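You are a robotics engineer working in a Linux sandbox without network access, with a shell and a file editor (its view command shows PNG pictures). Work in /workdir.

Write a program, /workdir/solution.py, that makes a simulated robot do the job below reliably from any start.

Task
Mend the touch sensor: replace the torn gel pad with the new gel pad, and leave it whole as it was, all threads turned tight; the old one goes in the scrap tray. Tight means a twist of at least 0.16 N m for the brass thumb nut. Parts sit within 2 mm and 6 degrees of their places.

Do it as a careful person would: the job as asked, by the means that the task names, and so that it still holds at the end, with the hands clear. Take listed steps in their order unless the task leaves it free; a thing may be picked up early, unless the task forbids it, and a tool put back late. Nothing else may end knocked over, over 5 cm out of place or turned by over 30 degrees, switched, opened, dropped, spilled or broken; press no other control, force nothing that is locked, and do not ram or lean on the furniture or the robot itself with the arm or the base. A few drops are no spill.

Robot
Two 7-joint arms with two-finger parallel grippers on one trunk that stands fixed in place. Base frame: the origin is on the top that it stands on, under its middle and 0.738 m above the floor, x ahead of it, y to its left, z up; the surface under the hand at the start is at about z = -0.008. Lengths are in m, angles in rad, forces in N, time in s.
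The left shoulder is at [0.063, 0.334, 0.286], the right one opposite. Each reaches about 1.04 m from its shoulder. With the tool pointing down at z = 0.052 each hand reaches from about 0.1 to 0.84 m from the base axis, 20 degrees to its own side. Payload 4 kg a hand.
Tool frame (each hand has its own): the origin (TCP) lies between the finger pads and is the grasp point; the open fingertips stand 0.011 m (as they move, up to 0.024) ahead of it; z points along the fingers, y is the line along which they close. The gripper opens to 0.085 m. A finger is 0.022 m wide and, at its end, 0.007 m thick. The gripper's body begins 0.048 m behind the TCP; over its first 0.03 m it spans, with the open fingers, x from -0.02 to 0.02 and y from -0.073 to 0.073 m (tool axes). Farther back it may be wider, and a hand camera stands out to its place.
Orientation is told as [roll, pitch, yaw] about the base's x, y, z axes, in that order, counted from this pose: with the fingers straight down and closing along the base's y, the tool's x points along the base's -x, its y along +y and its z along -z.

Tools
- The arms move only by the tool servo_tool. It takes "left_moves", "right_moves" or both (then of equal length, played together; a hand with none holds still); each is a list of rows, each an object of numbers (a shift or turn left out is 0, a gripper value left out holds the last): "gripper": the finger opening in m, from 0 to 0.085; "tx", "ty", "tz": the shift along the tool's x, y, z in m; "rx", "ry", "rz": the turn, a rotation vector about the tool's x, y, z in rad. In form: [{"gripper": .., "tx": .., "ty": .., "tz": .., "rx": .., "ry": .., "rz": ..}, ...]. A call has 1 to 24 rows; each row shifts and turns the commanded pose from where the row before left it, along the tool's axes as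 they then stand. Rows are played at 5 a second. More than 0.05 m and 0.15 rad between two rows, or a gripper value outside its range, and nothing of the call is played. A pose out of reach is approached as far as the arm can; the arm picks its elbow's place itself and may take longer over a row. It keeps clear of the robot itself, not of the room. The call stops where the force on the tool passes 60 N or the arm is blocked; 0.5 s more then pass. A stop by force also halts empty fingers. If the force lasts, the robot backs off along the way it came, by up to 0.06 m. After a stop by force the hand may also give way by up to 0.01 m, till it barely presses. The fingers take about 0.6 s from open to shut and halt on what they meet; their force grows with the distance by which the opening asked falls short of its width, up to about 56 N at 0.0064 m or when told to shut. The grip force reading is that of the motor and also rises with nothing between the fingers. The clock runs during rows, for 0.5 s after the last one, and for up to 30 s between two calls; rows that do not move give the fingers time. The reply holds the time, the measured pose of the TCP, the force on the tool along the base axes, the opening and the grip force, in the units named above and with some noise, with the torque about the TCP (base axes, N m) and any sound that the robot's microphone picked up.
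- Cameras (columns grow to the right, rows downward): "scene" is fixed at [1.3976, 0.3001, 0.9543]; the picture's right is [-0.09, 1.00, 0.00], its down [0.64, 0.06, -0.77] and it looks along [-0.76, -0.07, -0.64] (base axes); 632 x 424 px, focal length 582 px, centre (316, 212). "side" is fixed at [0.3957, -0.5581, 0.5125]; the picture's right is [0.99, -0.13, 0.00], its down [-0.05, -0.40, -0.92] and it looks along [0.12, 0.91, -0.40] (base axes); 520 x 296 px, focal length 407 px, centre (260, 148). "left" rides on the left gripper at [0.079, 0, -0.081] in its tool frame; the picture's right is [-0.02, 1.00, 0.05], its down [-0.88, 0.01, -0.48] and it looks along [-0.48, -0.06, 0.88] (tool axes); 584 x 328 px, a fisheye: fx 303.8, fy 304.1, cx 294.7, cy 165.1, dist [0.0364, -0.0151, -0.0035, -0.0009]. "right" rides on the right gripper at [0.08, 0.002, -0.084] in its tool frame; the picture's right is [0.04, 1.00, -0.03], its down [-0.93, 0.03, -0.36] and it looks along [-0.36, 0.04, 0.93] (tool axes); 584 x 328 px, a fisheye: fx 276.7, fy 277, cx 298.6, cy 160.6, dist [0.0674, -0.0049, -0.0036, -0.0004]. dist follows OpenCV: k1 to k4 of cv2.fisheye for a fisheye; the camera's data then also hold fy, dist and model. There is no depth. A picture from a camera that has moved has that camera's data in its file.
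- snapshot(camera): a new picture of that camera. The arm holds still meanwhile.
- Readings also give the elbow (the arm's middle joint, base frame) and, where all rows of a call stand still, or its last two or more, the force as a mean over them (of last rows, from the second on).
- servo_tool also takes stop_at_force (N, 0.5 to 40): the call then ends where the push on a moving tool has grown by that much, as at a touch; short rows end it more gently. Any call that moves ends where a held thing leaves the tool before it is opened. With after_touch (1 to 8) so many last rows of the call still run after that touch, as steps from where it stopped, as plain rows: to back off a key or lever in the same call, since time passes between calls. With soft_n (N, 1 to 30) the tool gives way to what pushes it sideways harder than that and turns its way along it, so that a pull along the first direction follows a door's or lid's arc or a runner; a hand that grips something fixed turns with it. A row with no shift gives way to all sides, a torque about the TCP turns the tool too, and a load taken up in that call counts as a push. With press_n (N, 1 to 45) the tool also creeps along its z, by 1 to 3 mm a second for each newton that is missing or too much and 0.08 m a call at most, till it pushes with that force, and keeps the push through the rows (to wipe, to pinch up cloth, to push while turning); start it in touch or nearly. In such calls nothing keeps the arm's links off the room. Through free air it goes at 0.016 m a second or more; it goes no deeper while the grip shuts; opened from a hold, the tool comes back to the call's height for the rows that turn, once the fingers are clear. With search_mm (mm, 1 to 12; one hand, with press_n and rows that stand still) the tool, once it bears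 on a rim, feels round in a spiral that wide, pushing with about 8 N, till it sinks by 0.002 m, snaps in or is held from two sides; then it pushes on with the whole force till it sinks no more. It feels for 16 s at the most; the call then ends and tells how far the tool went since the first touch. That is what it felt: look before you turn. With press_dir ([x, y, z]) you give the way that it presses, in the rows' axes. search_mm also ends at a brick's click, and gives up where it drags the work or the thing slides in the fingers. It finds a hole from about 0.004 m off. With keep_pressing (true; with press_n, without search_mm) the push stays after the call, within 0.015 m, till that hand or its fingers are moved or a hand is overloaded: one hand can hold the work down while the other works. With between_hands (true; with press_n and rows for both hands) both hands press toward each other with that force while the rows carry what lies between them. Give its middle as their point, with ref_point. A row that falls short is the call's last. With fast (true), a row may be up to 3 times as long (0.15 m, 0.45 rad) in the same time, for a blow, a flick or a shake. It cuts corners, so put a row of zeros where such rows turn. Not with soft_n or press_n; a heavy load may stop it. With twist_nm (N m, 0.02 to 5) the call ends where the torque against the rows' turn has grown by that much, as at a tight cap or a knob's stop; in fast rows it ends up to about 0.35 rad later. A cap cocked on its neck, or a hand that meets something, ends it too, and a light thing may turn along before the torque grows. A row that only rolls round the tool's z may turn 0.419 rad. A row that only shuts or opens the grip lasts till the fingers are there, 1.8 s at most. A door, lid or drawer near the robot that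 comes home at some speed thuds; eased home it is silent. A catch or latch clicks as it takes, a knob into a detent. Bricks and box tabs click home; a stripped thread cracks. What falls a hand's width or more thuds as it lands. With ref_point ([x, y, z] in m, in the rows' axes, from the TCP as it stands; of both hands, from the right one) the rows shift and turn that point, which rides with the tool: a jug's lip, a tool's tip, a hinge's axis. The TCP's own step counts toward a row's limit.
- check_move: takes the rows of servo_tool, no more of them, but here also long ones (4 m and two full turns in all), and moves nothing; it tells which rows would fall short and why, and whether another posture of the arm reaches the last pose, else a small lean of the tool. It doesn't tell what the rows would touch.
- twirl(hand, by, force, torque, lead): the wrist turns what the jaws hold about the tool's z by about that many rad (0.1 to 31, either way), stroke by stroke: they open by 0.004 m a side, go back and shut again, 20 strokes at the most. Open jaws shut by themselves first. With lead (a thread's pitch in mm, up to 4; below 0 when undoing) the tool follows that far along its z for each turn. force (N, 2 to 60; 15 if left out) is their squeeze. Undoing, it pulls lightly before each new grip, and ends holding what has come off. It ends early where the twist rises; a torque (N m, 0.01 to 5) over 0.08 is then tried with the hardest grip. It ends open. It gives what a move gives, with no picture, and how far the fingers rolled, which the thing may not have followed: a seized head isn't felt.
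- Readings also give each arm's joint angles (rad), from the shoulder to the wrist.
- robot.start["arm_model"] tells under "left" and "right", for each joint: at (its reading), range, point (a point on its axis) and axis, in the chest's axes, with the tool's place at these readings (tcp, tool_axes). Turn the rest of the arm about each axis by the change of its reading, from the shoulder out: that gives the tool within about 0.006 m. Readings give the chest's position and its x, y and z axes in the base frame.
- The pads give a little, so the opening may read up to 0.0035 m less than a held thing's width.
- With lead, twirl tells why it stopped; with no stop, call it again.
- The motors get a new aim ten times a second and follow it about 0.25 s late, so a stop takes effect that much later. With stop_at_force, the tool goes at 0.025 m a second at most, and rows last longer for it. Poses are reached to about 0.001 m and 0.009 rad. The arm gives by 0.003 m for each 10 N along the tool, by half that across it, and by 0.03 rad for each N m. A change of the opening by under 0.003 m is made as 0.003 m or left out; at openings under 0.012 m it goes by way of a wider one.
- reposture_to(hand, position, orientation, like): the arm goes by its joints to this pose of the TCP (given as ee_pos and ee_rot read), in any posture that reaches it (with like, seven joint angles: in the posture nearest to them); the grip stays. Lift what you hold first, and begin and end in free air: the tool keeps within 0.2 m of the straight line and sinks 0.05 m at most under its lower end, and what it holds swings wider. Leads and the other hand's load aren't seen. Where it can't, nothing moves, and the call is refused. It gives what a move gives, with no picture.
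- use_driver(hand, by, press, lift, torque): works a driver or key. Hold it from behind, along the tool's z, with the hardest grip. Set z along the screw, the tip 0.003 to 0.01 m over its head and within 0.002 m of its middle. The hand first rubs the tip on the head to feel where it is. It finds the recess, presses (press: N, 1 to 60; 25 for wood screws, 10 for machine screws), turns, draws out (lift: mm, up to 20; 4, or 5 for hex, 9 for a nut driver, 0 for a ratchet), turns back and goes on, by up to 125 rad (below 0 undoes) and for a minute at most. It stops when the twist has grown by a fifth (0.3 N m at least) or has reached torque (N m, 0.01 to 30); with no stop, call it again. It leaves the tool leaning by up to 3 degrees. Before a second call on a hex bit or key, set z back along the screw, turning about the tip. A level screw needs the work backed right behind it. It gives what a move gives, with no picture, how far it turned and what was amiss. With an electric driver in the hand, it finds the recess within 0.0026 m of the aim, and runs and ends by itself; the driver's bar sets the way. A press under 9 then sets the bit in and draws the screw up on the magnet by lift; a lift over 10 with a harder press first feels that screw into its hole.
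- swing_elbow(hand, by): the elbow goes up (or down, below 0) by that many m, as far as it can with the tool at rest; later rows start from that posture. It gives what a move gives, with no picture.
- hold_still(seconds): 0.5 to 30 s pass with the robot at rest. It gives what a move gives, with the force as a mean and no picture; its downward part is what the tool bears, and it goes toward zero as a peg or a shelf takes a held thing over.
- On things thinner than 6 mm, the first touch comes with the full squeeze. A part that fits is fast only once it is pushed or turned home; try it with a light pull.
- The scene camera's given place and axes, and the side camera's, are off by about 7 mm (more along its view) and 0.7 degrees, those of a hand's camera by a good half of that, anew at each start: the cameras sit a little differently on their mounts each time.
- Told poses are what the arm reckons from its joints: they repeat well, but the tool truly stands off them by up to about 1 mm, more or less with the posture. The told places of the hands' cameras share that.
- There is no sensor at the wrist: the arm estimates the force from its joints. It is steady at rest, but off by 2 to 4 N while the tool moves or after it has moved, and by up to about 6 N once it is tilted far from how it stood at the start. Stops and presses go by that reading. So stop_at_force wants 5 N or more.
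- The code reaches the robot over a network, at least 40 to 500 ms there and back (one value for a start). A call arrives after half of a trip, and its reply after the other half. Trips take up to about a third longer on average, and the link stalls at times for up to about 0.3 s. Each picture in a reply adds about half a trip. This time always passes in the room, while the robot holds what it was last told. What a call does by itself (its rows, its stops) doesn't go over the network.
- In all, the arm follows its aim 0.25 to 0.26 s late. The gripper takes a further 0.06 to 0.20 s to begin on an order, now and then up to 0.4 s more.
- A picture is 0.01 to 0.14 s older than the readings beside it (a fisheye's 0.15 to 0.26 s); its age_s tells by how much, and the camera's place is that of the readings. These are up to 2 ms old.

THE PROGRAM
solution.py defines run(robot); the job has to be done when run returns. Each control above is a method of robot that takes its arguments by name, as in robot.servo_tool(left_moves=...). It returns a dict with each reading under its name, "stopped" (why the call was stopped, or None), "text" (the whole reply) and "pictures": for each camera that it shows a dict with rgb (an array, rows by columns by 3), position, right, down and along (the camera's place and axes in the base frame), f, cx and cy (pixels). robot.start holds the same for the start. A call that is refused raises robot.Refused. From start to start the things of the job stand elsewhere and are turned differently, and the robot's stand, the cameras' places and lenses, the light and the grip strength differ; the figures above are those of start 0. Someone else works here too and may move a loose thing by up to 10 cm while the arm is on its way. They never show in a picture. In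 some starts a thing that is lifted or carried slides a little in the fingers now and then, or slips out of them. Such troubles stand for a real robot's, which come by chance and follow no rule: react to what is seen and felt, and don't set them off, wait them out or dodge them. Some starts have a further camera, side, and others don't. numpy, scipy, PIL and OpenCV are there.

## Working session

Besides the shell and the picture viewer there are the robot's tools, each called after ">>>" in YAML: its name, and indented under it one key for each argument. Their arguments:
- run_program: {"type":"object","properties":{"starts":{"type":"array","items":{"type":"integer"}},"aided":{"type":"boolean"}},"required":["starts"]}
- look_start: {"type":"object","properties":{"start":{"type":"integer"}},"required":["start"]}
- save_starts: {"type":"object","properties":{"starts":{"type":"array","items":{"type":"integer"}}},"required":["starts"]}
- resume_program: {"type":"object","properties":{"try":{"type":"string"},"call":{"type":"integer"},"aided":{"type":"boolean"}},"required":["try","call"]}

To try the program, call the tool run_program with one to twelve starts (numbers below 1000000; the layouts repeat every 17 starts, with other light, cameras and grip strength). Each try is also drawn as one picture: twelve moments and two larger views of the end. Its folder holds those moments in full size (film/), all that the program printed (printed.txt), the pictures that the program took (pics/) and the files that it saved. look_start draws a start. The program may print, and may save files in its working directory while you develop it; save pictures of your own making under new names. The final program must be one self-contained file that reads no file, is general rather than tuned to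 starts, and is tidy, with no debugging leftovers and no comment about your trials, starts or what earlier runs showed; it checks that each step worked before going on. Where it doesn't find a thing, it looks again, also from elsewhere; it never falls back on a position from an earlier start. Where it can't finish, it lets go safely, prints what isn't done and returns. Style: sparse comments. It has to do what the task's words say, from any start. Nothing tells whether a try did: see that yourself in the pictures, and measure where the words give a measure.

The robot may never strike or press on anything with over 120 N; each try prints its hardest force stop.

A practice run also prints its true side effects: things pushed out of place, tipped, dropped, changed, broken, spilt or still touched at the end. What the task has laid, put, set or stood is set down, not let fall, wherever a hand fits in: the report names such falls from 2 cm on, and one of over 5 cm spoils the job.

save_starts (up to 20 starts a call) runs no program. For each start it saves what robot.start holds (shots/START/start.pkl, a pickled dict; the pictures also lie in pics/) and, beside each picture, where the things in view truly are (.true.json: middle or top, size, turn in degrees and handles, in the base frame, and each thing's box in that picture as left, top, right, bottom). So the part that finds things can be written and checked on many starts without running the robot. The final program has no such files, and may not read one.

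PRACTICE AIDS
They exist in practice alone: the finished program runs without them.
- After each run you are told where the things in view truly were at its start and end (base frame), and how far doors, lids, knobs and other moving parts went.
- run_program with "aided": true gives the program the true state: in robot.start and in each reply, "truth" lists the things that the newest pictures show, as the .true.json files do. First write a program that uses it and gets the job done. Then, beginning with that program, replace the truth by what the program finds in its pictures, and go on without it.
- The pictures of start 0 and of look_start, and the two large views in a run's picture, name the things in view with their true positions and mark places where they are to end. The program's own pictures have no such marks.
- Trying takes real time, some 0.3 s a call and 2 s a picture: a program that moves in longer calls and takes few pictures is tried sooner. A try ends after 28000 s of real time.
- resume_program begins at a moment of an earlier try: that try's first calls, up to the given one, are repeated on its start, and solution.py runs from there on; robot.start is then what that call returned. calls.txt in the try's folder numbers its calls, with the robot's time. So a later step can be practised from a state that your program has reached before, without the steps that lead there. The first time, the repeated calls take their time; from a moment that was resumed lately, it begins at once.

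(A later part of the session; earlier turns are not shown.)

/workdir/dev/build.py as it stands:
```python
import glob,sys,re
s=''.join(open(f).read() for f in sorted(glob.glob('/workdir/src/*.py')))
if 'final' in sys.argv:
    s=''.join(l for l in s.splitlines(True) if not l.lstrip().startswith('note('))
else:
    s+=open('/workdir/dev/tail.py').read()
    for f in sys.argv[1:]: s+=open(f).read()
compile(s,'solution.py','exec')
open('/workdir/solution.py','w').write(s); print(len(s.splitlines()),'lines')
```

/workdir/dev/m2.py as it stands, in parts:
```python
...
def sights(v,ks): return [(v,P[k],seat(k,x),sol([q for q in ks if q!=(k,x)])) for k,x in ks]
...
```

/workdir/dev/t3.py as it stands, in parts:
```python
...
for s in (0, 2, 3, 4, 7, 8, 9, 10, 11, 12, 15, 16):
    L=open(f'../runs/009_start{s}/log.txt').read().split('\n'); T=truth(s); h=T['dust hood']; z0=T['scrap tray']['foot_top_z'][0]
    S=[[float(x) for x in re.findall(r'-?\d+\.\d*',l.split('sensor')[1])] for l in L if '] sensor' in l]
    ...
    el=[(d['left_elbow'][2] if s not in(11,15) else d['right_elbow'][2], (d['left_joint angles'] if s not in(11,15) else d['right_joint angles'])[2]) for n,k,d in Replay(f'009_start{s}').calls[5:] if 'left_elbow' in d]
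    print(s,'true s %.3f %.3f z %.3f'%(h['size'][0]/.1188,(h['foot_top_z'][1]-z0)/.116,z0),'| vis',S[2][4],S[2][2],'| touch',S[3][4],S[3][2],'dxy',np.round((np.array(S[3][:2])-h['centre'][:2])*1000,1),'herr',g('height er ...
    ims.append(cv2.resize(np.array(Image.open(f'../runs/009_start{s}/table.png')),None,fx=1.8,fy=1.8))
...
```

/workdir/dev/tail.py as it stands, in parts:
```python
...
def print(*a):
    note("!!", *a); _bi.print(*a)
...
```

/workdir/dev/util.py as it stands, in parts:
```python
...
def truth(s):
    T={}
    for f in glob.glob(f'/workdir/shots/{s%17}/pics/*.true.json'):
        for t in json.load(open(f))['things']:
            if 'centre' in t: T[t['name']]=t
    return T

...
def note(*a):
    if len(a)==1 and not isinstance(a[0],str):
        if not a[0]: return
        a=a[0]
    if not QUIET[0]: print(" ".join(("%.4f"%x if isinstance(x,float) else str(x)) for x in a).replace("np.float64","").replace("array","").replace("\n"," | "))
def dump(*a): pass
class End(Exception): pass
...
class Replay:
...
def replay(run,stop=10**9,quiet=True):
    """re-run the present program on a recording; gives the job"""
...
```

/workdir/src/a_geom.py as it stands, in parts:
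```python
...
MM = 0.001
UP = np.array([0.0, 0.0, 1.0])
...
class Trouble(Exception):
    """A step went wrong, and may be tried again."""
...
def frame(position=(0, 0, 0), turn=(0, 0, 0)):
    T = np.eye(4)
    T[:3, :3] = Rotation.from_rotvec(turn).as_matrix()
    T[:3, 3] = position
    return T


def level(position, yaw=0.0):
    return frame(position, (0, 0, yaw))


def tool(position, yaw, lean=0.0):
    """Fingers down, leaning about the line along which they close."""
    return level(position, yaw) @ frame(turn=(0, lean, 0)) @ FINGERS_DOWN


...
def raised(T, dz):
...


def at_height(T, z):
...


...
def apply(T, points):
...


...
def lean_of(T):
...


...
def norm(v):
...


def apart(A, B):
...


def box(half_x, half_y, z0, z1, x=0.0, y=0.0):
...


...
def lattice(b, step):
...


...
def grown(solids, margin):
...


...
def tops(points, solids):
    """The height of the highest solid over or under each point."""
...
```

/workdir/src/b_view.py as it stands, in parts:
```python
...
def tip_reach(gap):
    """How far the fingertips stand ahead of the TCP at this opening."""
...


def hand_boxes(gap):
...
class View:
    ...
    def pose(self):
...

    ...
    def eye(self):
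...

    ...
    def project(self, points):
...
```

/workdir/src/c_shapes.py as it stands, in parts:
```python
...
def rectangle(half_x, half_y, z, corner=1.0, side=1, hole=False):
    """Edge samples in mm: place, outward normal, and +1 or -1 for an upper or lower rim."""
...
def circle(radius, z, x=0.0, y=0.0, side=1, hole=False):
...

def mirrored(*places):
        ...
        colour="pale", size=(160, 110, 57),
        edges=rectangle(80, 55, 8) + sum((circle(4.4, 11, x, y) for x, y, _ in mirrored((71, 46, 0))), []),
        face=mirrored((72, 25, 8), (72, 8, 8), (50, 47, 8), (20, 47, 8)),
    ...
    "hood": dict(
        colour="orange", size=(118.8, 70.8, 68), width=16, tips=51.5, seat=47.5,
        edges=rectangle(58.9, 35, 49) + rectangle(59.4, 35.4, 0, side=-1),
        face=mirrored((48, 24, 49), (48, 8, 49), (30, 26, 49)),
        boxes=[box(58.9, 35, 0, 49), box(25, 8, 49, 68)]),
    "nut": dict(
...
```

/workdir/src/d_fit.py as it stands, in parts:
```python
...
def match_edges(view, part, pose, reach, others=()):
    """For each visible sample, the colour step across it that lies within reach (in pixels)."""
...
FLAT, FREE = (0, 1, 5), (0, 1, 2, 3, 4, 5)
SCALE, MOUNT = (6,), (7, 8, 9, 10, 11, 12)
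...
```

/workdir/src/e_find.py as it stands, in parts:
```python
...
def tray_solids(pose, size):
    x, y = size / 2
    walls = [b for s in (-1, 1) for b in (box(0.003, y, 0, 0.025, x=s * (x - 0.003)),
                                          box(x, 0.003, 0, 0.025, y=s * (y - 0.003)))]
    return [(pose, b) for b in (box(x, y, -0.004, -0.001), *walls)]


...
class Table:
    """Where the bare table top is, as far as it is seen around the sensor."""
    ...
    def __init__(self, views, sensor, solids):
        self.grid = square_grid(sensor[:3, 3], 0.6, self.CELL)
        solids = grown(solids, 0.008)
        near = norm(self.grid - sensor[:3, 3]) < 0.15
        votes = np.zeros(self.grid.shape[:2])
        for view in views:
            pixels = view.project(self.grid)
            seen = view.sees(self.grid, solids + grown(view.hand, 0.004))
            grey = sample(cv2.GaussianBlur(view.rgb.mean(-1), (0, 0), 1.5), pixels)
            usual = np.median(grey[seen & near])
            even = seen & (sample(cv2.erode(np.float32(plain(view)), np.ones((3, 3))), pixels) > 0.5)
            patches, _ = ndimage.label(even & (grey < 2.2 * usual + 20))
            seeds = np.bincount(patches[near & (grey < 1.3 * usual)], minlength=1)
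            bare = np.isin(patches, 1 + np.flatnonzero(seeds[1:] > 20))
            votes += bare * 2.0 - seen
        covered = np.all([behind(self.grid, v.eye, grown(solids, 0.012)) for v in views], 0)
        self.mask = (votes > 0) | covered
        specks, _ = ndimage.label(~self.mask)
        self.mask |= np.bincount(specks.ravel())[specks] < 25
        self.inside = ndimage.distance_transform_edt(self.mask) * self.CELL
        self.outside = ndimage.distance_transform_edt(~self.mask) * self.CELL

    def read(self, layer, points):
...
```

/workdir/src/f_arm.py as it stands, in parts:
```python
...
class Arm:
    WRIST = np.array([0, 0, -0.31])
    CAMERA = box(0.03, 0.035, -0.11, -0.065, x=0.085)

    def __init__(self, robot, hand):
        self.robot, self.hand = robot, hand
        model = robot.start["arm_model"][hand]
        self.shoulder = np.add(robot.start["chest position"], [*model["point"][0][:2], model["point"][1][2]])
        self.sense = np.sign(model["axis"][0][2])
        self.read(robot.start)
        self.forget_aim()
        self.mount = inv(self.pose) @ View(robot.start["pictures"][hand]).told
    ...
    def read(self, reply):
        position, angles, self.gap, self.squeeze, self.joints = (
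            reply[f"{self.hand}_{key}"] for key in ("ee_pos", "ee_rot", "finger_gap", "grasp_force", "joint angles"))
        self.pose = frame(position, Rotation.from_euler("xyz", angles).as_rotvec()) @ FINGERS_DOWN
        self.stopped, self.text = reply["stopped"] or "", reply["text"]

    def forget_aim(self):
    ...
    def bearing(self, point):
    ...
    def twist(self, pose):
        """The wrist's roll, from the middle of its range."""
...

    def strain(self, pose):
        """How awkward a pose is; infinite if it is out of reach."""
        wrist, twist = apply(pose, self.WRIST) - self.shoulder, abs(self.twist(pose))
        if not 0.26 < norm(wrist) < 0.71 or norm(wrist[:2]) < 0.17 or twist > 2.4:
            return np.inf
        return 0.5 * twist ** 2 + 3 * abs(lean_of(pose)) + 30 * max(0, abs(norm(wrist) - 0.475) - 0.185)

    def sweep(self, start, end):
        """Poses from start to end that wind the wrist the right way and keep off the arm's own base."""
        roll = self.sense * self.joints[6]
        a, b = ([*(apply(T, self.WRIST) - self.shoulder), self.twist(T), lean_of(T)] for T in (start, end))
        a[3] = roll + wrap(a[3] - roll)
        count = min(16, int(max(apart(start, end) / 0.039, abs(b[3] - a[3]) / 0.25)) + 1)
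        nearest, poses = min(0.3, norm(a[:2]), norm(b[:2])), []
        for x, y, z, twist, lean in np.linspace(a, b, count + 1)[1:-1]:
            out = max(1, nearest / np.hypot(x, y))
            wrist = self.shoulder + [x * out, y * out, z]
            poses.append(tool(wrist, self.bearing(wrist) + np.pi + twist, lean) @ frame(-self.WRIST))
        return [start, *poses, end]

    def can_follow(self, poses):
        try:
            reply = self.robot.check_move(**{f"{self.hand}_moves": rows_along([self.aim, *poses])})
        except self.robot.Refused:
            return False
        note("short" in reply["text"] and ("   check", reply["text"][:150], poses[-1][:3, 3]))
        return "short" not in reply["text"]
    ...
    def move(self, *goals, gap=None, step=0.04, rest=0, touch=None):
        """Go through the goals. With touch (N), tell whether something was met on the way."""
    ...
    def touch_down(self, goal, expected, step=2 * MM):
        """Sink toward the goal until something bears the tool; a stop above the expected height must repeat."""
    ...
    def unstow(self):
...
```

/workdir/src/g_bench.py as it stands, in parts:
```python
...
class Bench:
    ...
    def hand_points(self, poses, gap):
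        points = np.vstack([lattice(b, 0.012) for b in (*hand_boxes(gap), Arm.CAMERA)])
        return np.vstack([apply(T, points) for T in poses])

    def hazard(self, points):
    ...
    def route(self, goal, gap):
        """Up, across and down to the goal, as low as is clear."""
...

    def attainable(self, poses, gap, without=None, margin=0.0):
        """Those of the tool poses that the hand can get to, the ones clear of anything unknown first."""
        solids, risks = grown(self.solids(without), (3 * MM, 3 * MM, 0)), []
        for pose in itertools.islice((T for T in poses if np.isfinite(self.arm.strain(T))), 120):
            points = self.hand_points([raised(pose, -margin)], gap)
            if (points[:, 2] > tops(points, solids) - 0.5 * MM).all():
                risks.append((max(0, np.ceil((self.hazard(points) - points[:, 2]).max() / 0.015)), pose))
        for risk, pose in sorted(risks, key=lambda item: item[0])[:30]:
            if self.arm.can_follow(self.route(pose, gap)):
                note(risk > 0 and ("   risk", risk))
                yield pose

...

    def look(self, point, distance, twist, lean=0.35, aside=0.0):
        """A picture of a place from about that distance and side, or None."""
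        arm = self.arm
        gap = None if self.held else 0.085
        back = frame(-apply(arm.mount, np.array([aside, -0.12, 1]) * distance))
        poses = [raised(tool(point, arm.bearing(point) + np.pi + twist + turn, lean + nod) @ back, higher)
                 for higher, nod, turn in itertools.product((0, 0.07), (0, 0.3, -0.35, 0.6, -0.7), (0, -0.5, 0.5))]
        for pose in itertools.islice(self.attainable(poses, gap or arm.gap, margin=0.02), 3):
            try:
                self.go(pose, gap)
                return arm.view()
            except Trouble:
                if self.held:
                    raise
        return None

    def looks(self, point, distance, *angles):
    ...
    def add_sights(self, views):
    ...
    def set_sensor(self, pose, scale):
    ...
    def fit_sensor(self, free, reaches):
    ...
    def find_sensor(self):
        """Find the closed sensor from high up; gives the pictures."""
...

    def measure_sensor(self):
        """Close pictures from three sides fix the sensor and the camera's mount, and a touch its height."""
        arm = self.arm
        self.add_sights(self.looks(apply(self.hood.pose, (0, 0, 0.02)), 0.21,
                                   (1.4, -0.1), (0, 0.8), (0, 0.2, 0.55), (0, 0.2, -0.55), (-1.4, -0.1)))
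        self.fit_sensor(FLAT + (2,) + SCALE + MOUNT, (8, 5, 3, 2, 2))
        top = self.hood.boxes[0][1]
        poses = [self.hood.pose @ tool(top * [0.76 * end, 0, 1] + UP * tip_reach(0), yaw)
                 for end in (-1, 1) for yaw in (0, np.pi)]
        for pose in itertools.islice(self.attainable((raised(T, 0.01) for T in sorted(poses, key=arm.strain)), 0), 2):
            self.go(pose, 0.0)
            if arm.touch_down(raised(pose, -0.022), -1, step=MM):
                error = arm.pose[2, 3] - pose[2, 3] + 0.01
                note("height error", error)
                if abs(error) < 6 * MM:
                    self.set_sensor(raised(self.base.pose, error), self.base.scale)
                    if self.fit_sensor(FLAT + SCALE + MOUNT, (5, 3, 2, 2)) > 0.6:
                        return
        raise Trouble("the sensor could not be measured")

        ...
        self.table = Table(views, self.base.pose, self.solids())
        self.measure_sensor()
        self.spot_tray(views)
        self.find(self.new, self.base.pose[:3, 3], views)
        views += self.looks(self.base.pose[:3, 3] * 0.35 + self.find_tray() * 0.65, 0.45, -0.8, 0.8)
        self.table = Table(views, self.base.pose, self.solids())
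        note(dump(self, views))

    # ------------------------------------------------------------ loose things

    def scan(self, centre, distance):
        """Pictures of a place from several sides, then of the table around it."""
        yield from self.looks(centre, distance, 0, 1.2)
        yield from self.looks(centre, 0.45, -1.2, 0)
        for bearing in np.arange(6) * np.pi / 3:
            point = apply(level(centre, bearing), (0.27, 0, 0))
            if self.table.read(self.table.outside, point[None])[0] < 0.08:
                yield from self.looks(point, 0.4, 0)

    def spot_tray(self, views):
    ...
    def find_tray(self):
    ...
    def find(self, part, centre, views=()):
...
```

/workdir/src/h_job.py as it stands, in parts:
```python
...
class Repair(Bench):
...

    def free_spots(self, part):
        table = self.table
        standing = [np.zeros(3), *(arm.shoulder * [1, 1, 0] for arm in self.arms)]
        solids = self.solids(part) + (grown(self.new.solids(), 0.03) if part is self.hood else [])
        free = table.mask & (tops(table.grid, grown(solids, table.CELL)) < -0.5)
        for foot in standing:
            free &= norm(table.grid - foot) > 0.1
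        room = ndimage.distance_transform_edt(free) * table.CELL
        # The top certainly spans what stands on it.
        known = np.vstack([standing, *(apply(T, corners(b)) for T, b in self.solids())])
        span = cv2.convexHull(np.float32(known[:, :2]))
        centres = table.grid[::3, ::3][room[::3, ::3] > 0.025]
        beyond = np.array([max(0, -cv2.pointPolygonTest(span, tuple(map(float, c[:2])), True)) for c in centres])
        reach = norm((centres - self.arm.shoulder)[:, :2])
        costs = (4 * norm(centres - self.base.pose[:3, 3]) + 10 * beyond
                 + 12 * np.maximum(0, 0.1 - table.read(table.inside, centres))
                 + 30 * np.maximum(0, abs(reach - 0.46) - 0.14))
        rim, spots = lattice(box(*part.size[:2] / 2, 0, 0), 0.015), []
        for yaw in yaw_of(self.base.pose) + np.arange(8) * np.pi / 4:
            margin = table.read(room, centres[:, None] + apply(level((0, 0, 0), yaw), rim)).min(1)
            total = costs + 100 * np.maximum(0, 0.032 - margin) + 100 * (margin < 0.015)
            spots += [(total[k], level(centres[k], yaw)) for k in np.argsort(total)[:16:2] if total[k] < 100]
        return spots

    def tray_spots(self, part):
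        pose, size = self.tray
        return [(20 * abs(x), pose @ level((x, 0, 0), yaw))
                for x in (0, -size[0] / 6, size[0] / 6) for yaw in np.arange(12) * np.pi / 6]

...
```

View /tmp/a.png

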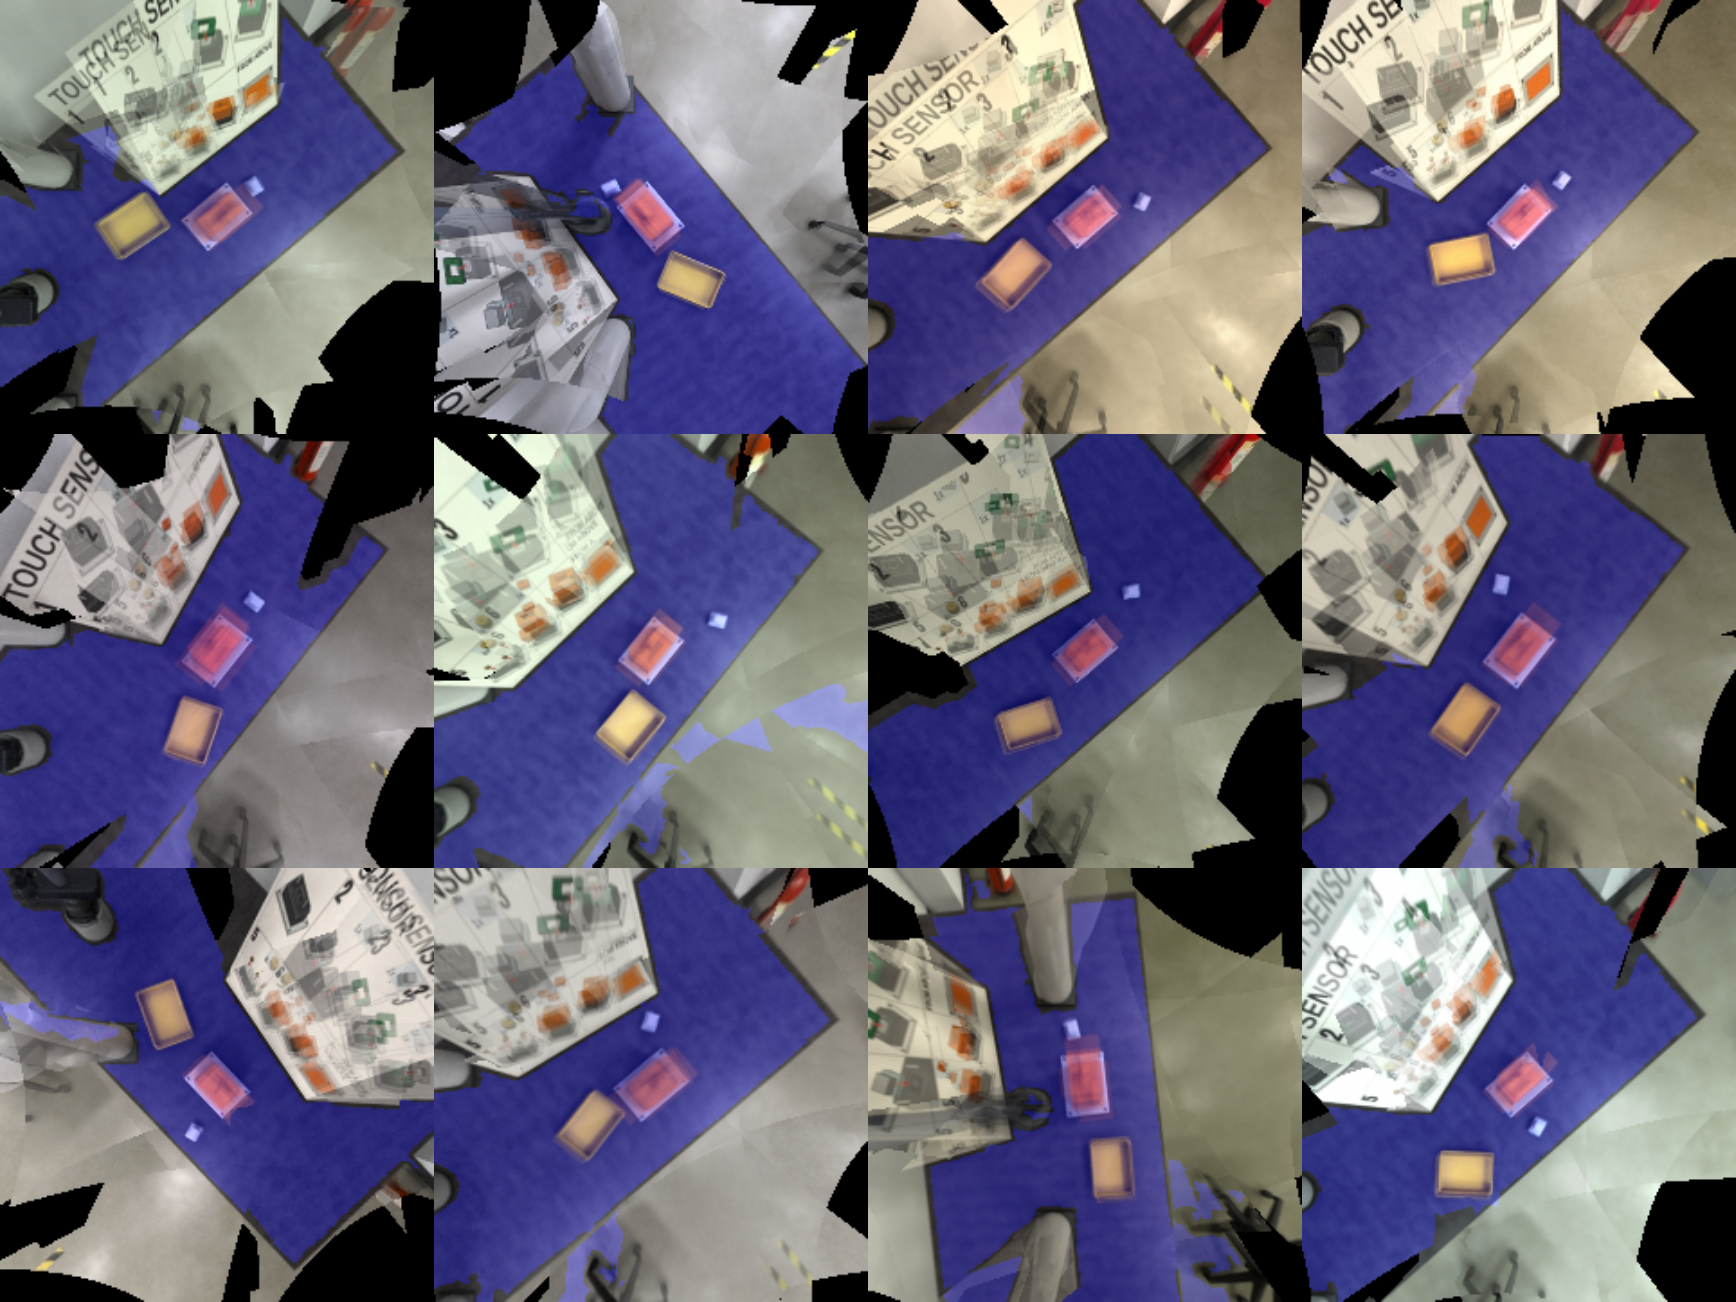

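View /workdir/runs/009_start3/film.png

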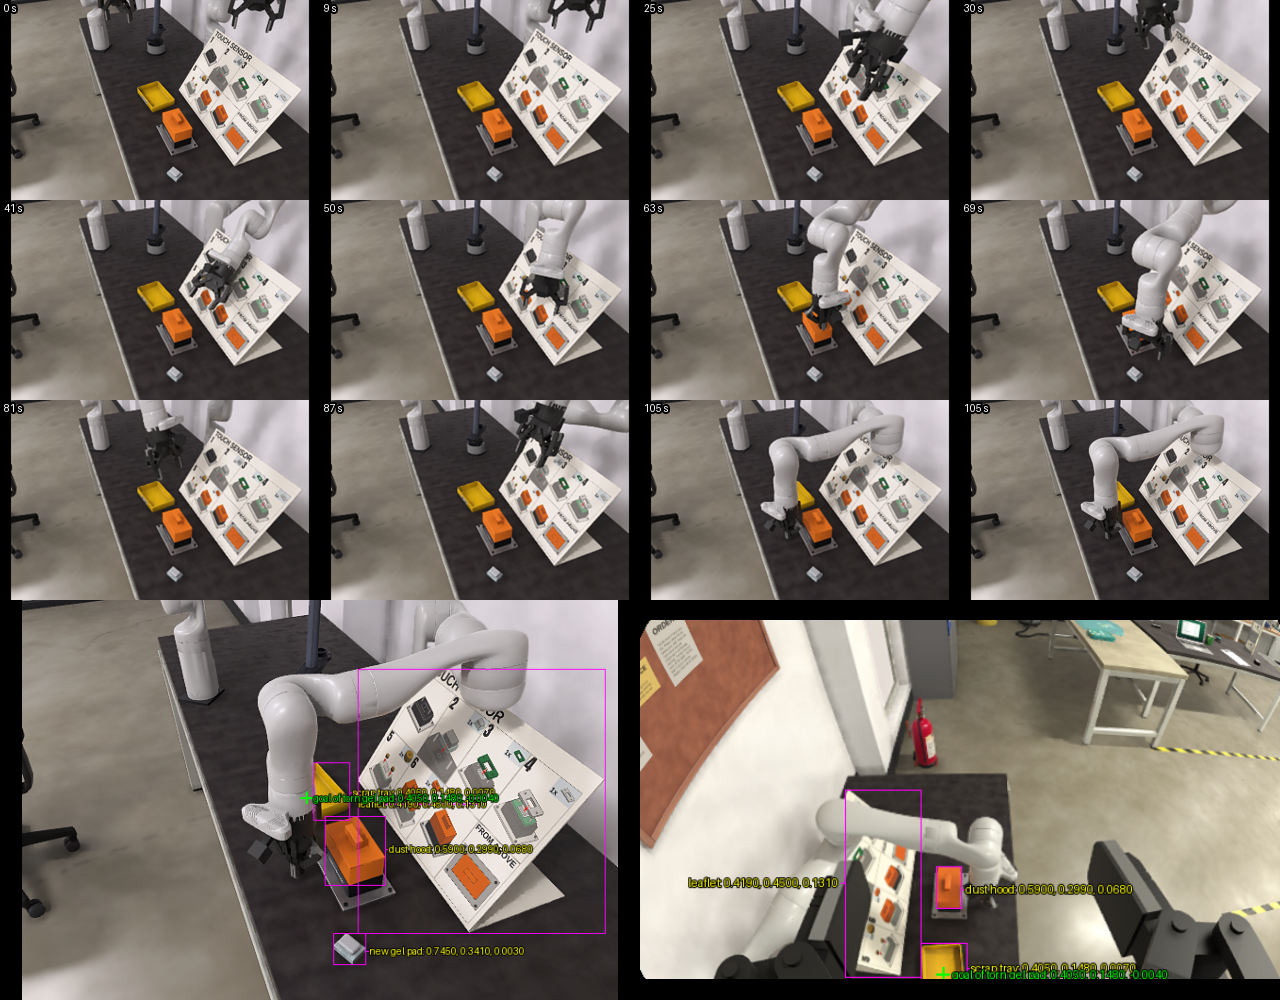

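```bash
cd /workdir/dev; cat > t4.py <<'E'
from util import *
def swivel(arm,d):
    e=np.array(d[arm.hand+'_elbow'])-arm.shoulder; w=apply(arm.pose,arm.WRIST)-arm.shoulder; u=w/norm(w)
    up=UP-u*u[2]; up/=norm(up); side=np.cross(up,u); return np.arctan2(e@side,e@up),norm(w)
for run in sys.argv[1:]:
    r=Replay(run); arms={h:Arm(r,h) for h in('left','right')}; print(run)
    for n,(name,k,d) in enumerate(r.calls):
        if 'leant' in d['text']: print('   LEANT',n)
        if name in('servo_tool','twirl','swing_elbow') and n>4 and len(sys.argv)<5:
            a=arms[k.get('hand') or ('left' if 'left_moves' in k else 'right')]; a.read(d)
            print('  ',n,d['t'],'twist %.2f lean %.2f z %.2f az %.2f swivel %.2f d %.2f'%(a.twist(a.pose),lean_of(a.pose),a.pose[2,3],a.bearing(apply(a.pose,a.WRIST)),*swivel(a,d)),np.round(a.joints,2))
E
python3 t4.py 009_start9 009_start7; python3 t4.py $(cd ../runs; ls -d 009*) | tr '\n' ' '
```

```text
009_start9
   6 20.5 twist 0.00 lean 0.35 z 0.34 az 0.02 swivel 0.11 d 0.56 [-0.16  0.34 -0.21  1.4   0.1   1.05 -0.08]
   9 23.7 twist -0.90 lean 0.35 z 0.34 az 0.33 swivel 0.31 d 0.66 [-0.51  0.65 -0.4   0.94 -0.01  1.34  0.79]
   12 28.9 twist 1.32 lean 0.35 z 0.34 az -0.20 swivel -0.03 d 0.59 [ 0.28  0.39  0.13  1.32  0.3   1.34 -1.34]
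   15 33.5 twist 1.35 lean -0.10 z 0.17 az 0.07 swivel 0.01 d 0.63 [-0.06  0.78  0.03  1.11 -0.13  1.26 -1.3 ]
   18 38.8 twist 0.00 lean 0.80 z 0.13 az 0.02 swivel -0.37 d 0.28 [ 0.49  0.61  0.72  2.43  0.54 -0.69 -0.65]
   21 43.2 twist -0.23 lean 0.20 z 0.17 az 0.25 swivel 0.71 d 0.54 [-0.77  0.82 -0.97  1.47  0.77  1.03 -0.35]
   24 46.2 twist 0.24 lean 0.20 z 0.17 az -0.21 swivel 0.62 d 0.53 [-0.3   0.76 -0.89  1.54  0.79  1.01 -0.82]
   27 50.7 twist -1.36 lean -0.10 z 0.17 az -0.02 swivel 0.98 d 0.63 [-0.4   1.04 -1.14  1.08  0.98  1.56  0.85]
   30 57.0 twist 0.64 lean 0.00 z 0.12 az 0.07 swivel 0.68 d 0.64 [-0.36  1.04 -0.76  1.02  0.67  1.31 -1.  ]
   31 60.8 twist 0.64 lean 0.00 z 0.10 az 0.07 swivel 0.68 d 0.64 [-0.36  1.05 -0.75  1.03  0.67  1.28 -1.01]
   32 62.7 twist 0.64 lean 0.00 z 0.10 az 0.07 swivel 0.68 d 0.64 [-0.36  1.04 -0.75  1.03  0.66  1.28 -1.  ]
   34 67.7 twist -0.87 lean 0.35 z 0.09 az 0.41 swivel 1.00 d 0.63 [-0.8   1.2  -1.08  1.06  0.86  1.03  0.4 ]
   37 72.2 twist 0.87 lean 0.35 z 0.09 az 0.07 swivel 0.47 d 0.63 [-0.3   1.02 -0.52  1.08  0.86  1.04 -1.32]
   40 77.5 twist 0.00 lean 0.35 z 0.25 az -0.40 swivel 0.46 d 0.40 [-0.67  0.37 -1.36  2.    0.62  0.79 -0.6 ]
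   43 80.6 twist -1.11 lean 0.35 z 0.34 az 0.09 swivel 1.10 d 0.53 [-0.92  0.78 -1.68  1.53  0.66  1.34  0.33]
   46 86.0 twist 1.11 lean 0.35 z 0.34 az -0.54 swivel 0.42 d 0.53 [-0.13  0.38 -0.96  1.52  0.67  1.37 -1.49]
   49 94.8 twist -0.39 lean 0.00 z 0.02 az -0.21 swivel 0.92 d 0.58 [-0.25  1.18 -1.01  1.33  1.01  1.17 -0.25]
   50 98.2 twist -0.39 lean 0.00 z 0.02 az -0.21 swivel 0.91 d 0.58 [-0.24  1.19 -1.    1.33  1.02  1.15 -0.26]
   51 99.8 twist -0.39 lean 0.00 z 0.02 az -0.21 swivel 0.91 d 0.58 [-0.24  1.19 -0.99  1.33  1.01  1.15 -0.26]
   52 101.6 twist -0.39 lean 0.00 z 0.22 az -0.21 swivel 0.93 d 0.62 [-0.24  0.95 -1.13  1.12  0.82  1.52 -0.11]
009_start7
   6 23.1 twist -0.08 lean 0.35 z 0.34 az -0.08 swivel 0.04 d 0.48 [-0.19  0.06 -0.28  1.74 -0.    0.99  0.07]
   9 28.2 twist -1.42 lean 0.35 z 0.34 az 0.18 swivel 0.33 d 0.63 [-0.42  0.58 -0.47  1.08 -0.08  1.43  1.28]
   12 34.9 twist 1.32 lean 0.35 z 0.34 az -0.36 swivel 0.02 d 0.46 [ 0.19  0.   -0.17  1.81  0.36  1.26 -1.41]
   13 36.2 twist 1.32 lean 0.35 z 0.34 az -0.36 swivel 0.02 d 0.46 [ 0.19  0.   -0.17  1.81  0.36  1.26 -1.41]
   16 41.8 twist 1.28 lean -0.10 z 0.18 az -0.02 swivel 0.07 d 0.51 [-0.04  0.49 -0.1   1.64 -0.06  1.04 -1.27]
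   19 48.5 twist -1.15 lean 0.80 z 0.15 az 0.51 swivel 0.65 d 0.27 [-1.26  0.7  -1.06  2.41  0.77 -0.13  0.31]
   22 52.9 twist -0.32 lean 0.20 z 0.17 az 0.19 swivel 0.43 d 0.45 [-0.76  0.53 -0.81  1.84  0.49  0.78 -0.14]
   25 57.0 twist 0.26 lean 0.20 z 0.19 az -0.39 swivel 0.37 d 0.45 [-0.14  0.47 -0.75  1.83  0.54  0.83 -0.73]
   28 62.6 twist -1.31 lean -0.10 z 0.18 az -0.23 swivel 0.74 d 0.53 [-0.36  0.79 -1.06  1.54  0.78  1.32  0.7 ]
   31 70.6 twist 0.95 lean 0.00 z 0.13 az -0.05 swivel 0.31 d 0.51 [-0.23  0.65 -0.45  1.61  0.34  0.96 -1.23]
   32 74.8 twist 0.95 lean 0.00 z 0.12 az -0.05 swivel 0.30 d 0.51 [-0.23  0.67 -0.44  1.62  0.34  0.93 -1.24]
   33 76.8 twist 0.95 lean 0.00 z 0.12 az -0.05 swivel 0.30 d 0.51 [-0.23  0.67 -0.44  1.62  0.34  0.93 -1.24]
   35 82.5 twist -0.73 lean 0.05 z 0.11 az 0.16 swivel 0.65 d 0.58 [-0.56  0.92 -0.8   1.33  0.66  1.12  0.27]
   38 87.7 twist 0.70 lean 0.05 z 0.11 az 0.12 swivel 0.33 d 0.56 [-0.36  0.79 -0.42  1.4   0.4   1.   -0.99]
   41 94.3 twist -0.06 lean 0.35 z 0.26 az -0.55 swivel 0.36 d 0.44 [-0.26  0.33 -1.03  1.86  0.44  0.79 -0.35]
   44 98.3 twist -1.08 lean 0.35 z 0.35 az -0.17 swivel 0.80 d 0.54 [-0.65  0.59 -1.41  1.47  0.4   1.26  0.54]
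   47 104.7 twist 1.00 lean 0.35 z 0.35 az -0.65 swivel 0.23 d 0.51 [-0.05  0.22 -0.85  1.61  0.5   1.26 -1.26]
   50 113.6 twist 0.31 lean -0.00 z 0.03 az -0.45 swivel 0.43 d 0.35 [-0.02  0.71 -0.66  2.17  0.88  0.54 -1.17]
   51 117.1 twist 0.31 lean -0.00 z 0.02 az -0.45 swivel 0.42 d 0.35 [ 0.01  0.73 -0.62  2.18  0.91  0.52 -1.2 ]
   52 118.8 twist 0.31 lean 0.00 z 0.02 az -0.46 swivel 0.42 d 0.35 [ 0.01  0.73 -0.62  2.18  0.91  0.52 -1.2 ]
   53 120.7 twist 0.31 lean 0.00 z 0.22 az -0.46 swivel 0.42 d 0.42 [-0.39  0.38 -1.11  1.92  0.39  1.07 -0.73]
009_start0 009_start10 009_start11 009_start12 009_start15 009_start16 009_start2 009_start3    LEANT 19    LEANT 21    LEANT 88 009_start4 009_start7 009_start8 009_start9 
```

```bash
cd /workdir/dev; cat > m3.py <<'E'
from util import *
import re
from scipy.optimize import least_squares
D=[]
for s in (0, 2, 4, 7, 8, 9, 10, 11, 12, 15, 16):
    L=open(f'../runs/009_start{s}/log.txt').read().split('\n'); T=truth(s)
    n=[int(l[1:4]) for l in L if 'height error' in l][0]; z=[float(l.split('table')[1]) for l in L if '] table' in l][0]
    old=Repair.find
    def stop(*a): raise End('')
    Repair.find=stop; job=replay(f'009_start{s}',n); Repair.find=old
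    M=[]
    for v,p,pl,o in job.sights:
        i,f,nn,w=match_edges(v,p,p.pose,2,o); k=w>0.2
        P=p.points[i[k]]/p.scale/MM+pl; zz=np.round(P[:,2],1); g=np.select([zz==8,zz==11,zz==96.5,zz==47.5],[0,1,2,3])
        M.append((v,P,p.normals[i[k]],g,f[k],nn[k]))
    D.append((s,job,M,z,T['dust hood'],job.arm.fix.copy()))
def res1(d,x,G):
    s,job,M,z,h,fix=d; job.arm.fix[:]=fix@frame(x[4:7]*MM,x[7:10]*MM); sc=job.base.scale+x[3]*MM
    S=at_height(job.base.pose,z)@level((x[0]*MM,x[1]*MM,0),x[2]*MM); out=[]
    for v,P,N,g,f,nn in M:
        Q=P+np.column_stack([N[:,0]*G[g,0],N[:,1]*G[g,1],G[g,2]])+(g==1)[:,None]*np.sign(P)*[G[4,0],G[4,1],0]
        out.append(((v.project(apply(S,Q*sc*MM))-f)*nn).sum(1))
    return np.concatenate(out+[[(sc-h['size'][0]/.1188)*50]])
X=np.zeros((len(D),10)); G=np.zeros(15)
for it in range(4):
    H=np.eye(15+X.size)*1e-3; b=np.zeros(15+X.size)
    for k,d in enumerate(D):
        r=res1(d,X[k],G.reshape(5,3)); J=np.column_stack([(res1(d,X[k],(G+e*.01).reshape(5,3))-r)/.01 for e in np.eye(15)]+[(res1(d,X[k]+e*.01,G.reshape(5,3))-r)/.01 for e in np.eye(10)])
        w=1/(1+(r/.5)**2); idx=np.r_[0:15,15+10*k:25+10*k]; H[np.ix_(idx,idx)]+=(J.T*w)@J; b[idx]+=(J.T*w)@r
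        if it==3: print(d[0],np.median(abs(r)).round(3),X[k].round(1),round(d[1].base.scale+X[k,3]*MM-d[4]['size'][0]/.1188,4))
    dx=-np.linalg.solve(H,b); G+=dx[:15]; X+=dx[15:].reshape(X.shape)
print(G.reshape(5,3).round(2))
E
python3 m3.py | grep -v replay
```

```text
0 0.239 [ 0.   0.  -0.  -3.8 -0.   0.3 -0.2  0.8 -0.1  0.1] 0.0001
2 0.262 [-0.1  0.   0.6 -3.7  0.1  0.2 -0.3  0.7 -0.3 -0.4] -0.0044
4 0.227 [ 0.   0.   0.2 -3.4 -0.   0.3 -0.4  0.6 -0.1  0.1] 0.0016
7 0.237 [ 0.   0.  -0.2 -3.8 -0.1  0.2 -0.4  0.5  0.1  0.7] 0.0024
8 0.238 [-0.1  0.1  0.6 -5.   0.1  0.4 -0.7  0.6 -0.2 -0.5] -0.0031
9 0.204 [-0.   0.   0.4 -3.3  0.2  0.3 -0.6  0.6 -0.5 -0.4] -0.0023
10 0.288 [-0.   0.   0.3 -5.7 -0.1  0.1 -0.1  0.2  0.1  0.3] 0.0027
11 0.255 [ 0.  -0.  -0.2 -3.3 -0.2  0.6 -0.7  1.1  0.4 -0. ] -0.0039
12 0.268 [ 0.   0.1  0.5 -5.1 -0.1  0.1 -0.3  0.2  0.3 -0. ] 0.0002
15 0.205 [ 0.   0.  -0.2 -4.2 -0.1  0.3 -0.7  0.5  0.1  0.2] 0.0049
16 0.301 [-0.1 -0.   1.  -4.5  0.   0.7 -0.6  1.5  0.1 -0.6] 0.0045
[[ 0.19  0.47 -0.17]
 [-0.23 -0.26 -0.16]
 [ 0.31 -0.03 -0.57]
 [ 0.38  0.21  1.16]
 [ 0.18  0.16  0.  ]]
```

```bash
cd /workdir; cat > dev/ed.py <<'E'
class F:
    def __init__(s,n): s.p='/workdir/src/'+n; s.s=open(s.p).read()
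    def r(s,a,b):
        assert s.s.count(a)==1,(s.s.count(a),a); s.s=s.s.replace(a,b); s.w(); return s
    def cut(s,a,b,new=''):
        i=s.s.index(a); j=s.s.index(b,i+1); old=s.s[i:j]; s.s=s.s[:i]+new+s.s[j:]; s.w(); return old
    def w(s): open(s.p,'w').write(s.s)
E
cd dev; python3 - <<'E'
from ed import F
c=F('c_shapes.py')
c.r('''edges=rectangle(80, 55, 8) + sum((circle(4.4, 11, x, y) for x, y, _ in mirrored((71, 46, 0))), []),''','''edges=sum((circle(4.15, 10.9, x, y) for x, y, _ in mirrored((71.2, 46.2, 0))), rectangle(80.2, 55.4, 7.9)),''')
c.r("tips=51.5, seat=47.5","tips=50.5, seat=48").r("rectangle(58.9, 35, 49) + rectangle(59.4, 35.4, 0, side=-1)","rectangle(59.2, 35, 48) + rectangle(59.6, 35.4, 0.3, side=-1)")
c.r("(48, 24, 49), (48, 8, 49), (30, 26, 49)","(48, 24, 48), (48, 8, 48), (30, 26, 48)").r("box(58.9, 35, 0, 49), box(25, 8, 49, 68)","box(59.2, 35, 0, 48), box(25, 8, 48, 68)")
a=F('f_arm.py')
a.r('''    CAMERA = box(0.03, 0.035, -0.11, -0.065, x=0.085)
''','''    UPPER_ARM, FOREARM = 0.42, 0.314
    BEHIND_HAND = np.vstack([lattice(box(0.03, 0.035, -0.11, -0.065, x=0.085), 0.015),
                             lattice(box(0.048, 0.048, -0.25, -0.1), 0.04),
                             lattice(box(0.065, 0.065, -0.37, -0.25), 0.05)])
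''')
a.r('''        position, angles, self.gap, self.squeeze, self.joints = (
            reply[f"{self.hand}_{key}"] for key in ("ee_pos", "ee_rot", "finger_gap", "grasp_force", "joint angles"))
''','''        keys = "ee_pos", "ee_rot", "finger_gap", "grasp_force", "joint angles", "elbow"
        position, angles, self.gap, self.squeeze, self.joints, self.elbow = (reply[f"{self.hand}_{k}"] for k in keys)
''')
a.cut("    def strain","    def sweep",'''    def strain(self, pose):
        """How awkward a pose is: twisted, leaning, far, near, or with a straight wrist. Infinite if out of reach."""
        wrist, twist = apply(pose, self.WRIST) - self.shoulder, abs(self.twist(pose))
        span, radius = norm(wrist), norm(wrist[:2])
        if not 0.26 < span < 0.71 or radius < 0.17 or twist > 2.4:
            return np.inf
        forearm = np.arcsin(wrist[2] / span) - np.arccos(
            (self.FOREARM ** 2 + span ** 2 - self.UPPER_ARM ** 2) / (2 * self.FOREARM * span))
        bend = forearm - np.arctan2(pose[2, 2], pose[:2, 2] @ wrist[:2] / radius)
        if bend < 0.1:
            return np.inf
        return 0.5 * twist ** 2 + 3 * abs(lean_of(pose)) + 30 * max(0, span - 0.66) + 8 * max(0, 0.4 - bend)

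    def tangled(self):
        return abs(self.joints[4]) > 1.6 or self.joints[5] < 0

    def raise_elbow(self, slack=0.3):
        wrist = apply(self.pose, self.WRIST) - self.shoulder
        upright, plane = np.cross(wrist, UP), np.cross(wrist, self.elbow - self.shoulder)
        if upright @ plane < np.cos(slack) * norm(upright) * norm(plane):
            before = self.pose
            self.read(self.robot.swing_elbow(hand=self.hand, by=0.3))
            note(norm((before - self.pose)[:3, 3]) > 0.002 and ("   elbow moved the tool", (before - self.pose)[:3, 3]))
            self.forget_aim()

''')
b=F('g_bench.py'); h=F('h_job.py')
b.r('''np.vstack([lattice(b, 0.012) for b in (*hand_boxes(gap), Arm.CAMERA)])''','''np.vstack([Arm.BEHIND_HAND, *(lattice(b, 0.012) for b in hand_boxes(gap))])''')
b.cut("    def attainable","    def look(",'''    def risk(self, pose, gap):
        points = self.hand_points([pose], gap)
        return max(0, (self.hazard(points) - points[:, 2]).max())

    def attainable(self, poses, gap, without=None, margin=0.0):
        """Those of the tool poses that the hand can get to, the ones clear of anything unknown first."""
        solids, clear = grown(self.solids(without), (3 * MM, 3 * MM, 0)), []
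        for pose in itertools.islice((T for T in poses if np.isfinite(self.arm.strain(T))), 120):
            low = raised(pose, -margin)
            points, risk = self.hand_points([low], gap), self.risk(low, gap)
            if (points[:, 2] > tops(points, solids) - 0.5 * MM).all() and not (margin and risk):
                clear.append((np.ceil(risk / 0.015), pose))
        for risk, pose in sorted(clear, key=lambda item: item[0])[:30]:
            if self.arm.can_follow(self.route(pose, gap)):
                note(risk > 0 and ("   risk", risk))
                yield pose

    def go(self, goal, gap=None):
        arm = self.arm
        way = self.route(goal, gap or arm.gap)[:-1]
        while len(way) > 2 and abs(arm.twist(goal) - arm.twist(arm.aim)) + 4 * apart(goal, arm.aim) > 1:
            arm.move(*way[:8], gap=gap)
            arm.raise_elbow()
            way = way[8:] or way[-1:]
        risk = self.risk(goal, gap or arm.gap)
        arm.move(*way, raised(goal, min(risk, way[-1][2, 3] - goal[2, 3])), gap=gap, rest=2)
        if risk and arm.move(goal, rest=2, touch=10):
            raise Trouble("something is in the hand's way")

''')
b.r('''        gap = None if self.held else 0.085
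''','''        gap = None if self.held else 0.085
        if arm.tangled() and not self.held:
            arm.unstow()
''')
b.r("itertools.product((0, 0.07), (0, 0.3, -0.35, 0.6, -0.7), (0, -0.5, 0.5))","itertools.product((0, 0.06, 0.13), (0, 0.25, -0.35, -0.7), (0, -0.5, 0.5))")
spots=h.cut("    def free_spots","    def tray_spots")
b.cut("    def measure_sensor","    # ------------------------------------------------------------ loose things",'''    def touch_table(self):
        """The table's height where the shut fingers meet it."""
        arm = self.arm
        spots = [(cost, spot @ tool(UP * (tip_reach(0) + 0.03), 0)) for cost, spot in self.free_spots(self.nuts[0])]
        poses = [T for _, T in sorted(spots, key=lambda item: item[0] + arm.strain(item[1]))]
        for pose in itertools.islice(self.attainable(poses, 0, margin=0.035), 0, 12, 4):
            self.go(pose, 0.0)
            arm.move(raised(pose, -0.024), step=0.005, touch=10)
            touched = arm.touch_down(raised(pose, -0.038), -1, step=MM)
            height = arm.pose[2, 3] - tip_reach(0)
            note("table", height, self.ground)
            if touched and abs(height - self.ground) < 5 * MM:
                return height
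        raise Trouble("the table was not felt where it was seen")

    def measure_studs(self):
        first = len(self.sights)
        self.add_sights(self.looks(self.plate.pose[:3, 3], 0.17, (-1.2, 0), (0, 0), (1.2, 0)))
        self.fit_sensor(FLAT + SCALE + MOUNT, (4, 3, 2, 2))
        self.sights = [sight for sight in self.sights[first:] if sight[1] is not self.base]
        if not self.sights or self.fit_sensor(FLAT, (3, 2, 2)) < 0.5:
            raise Trouble("the clamp plate and its nuts were not seen under the hood")

    def survey(self):
        """Pictures from several sides and a touch fix the sensor's pose and size, and the camera's mount."""
        views = self.find_sensor()
        self.spot_tray(views)
        self.table = Table(views, self.base.pose, self.solids())
        self.add_sights(self.looks(apply(self.hood.pose, (0, 0, 0.02)), 0.22,
                                   (1.3, -0.1), (0, 0.35, 0.5), (0, 0.35, -0.5), (-1.3, -0.1)))
        self.fit_sensor(FLAT + (2,) + SCALE + MOUNT, (8, 5, 3, 2, 2))
        self.set_sensor(at_height(self.base.pose, self.touch_table()), self.base.scale)
        self.fit_sensor(FLAT + SCALE + MOUNT, (5, 3, 2, 2))
        self.find(self.new, self.base.pose[:3, 3], views)
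        if not self.spot_tray(views):
            self.find_tray()
        views += self.looks(self.tray[0][:3, 3], 0.45, 0.9, -0.6)
        self.table = Table(views, self.base.pose, self.solids())
        note(dump(self, views))

''')
b.r("    def scan(self",spots+"    def scan(self")
e=F('e_find.py')
e.r('''        self.mask = (votes > 0) | covered
''','''        pieces, _ = ndimage.label(ndimage.binary_opening((votes > 0) | covered, iterations=2))
        self.mask = pieces == pieces[len(pieces) // 2, len(pieces) // 2]
''')
e.r('''    x, y = size / 2
    walls''','''    x, y = size / 2
    walls''')
E
python3 build.py
```

```text
1379 lines
```

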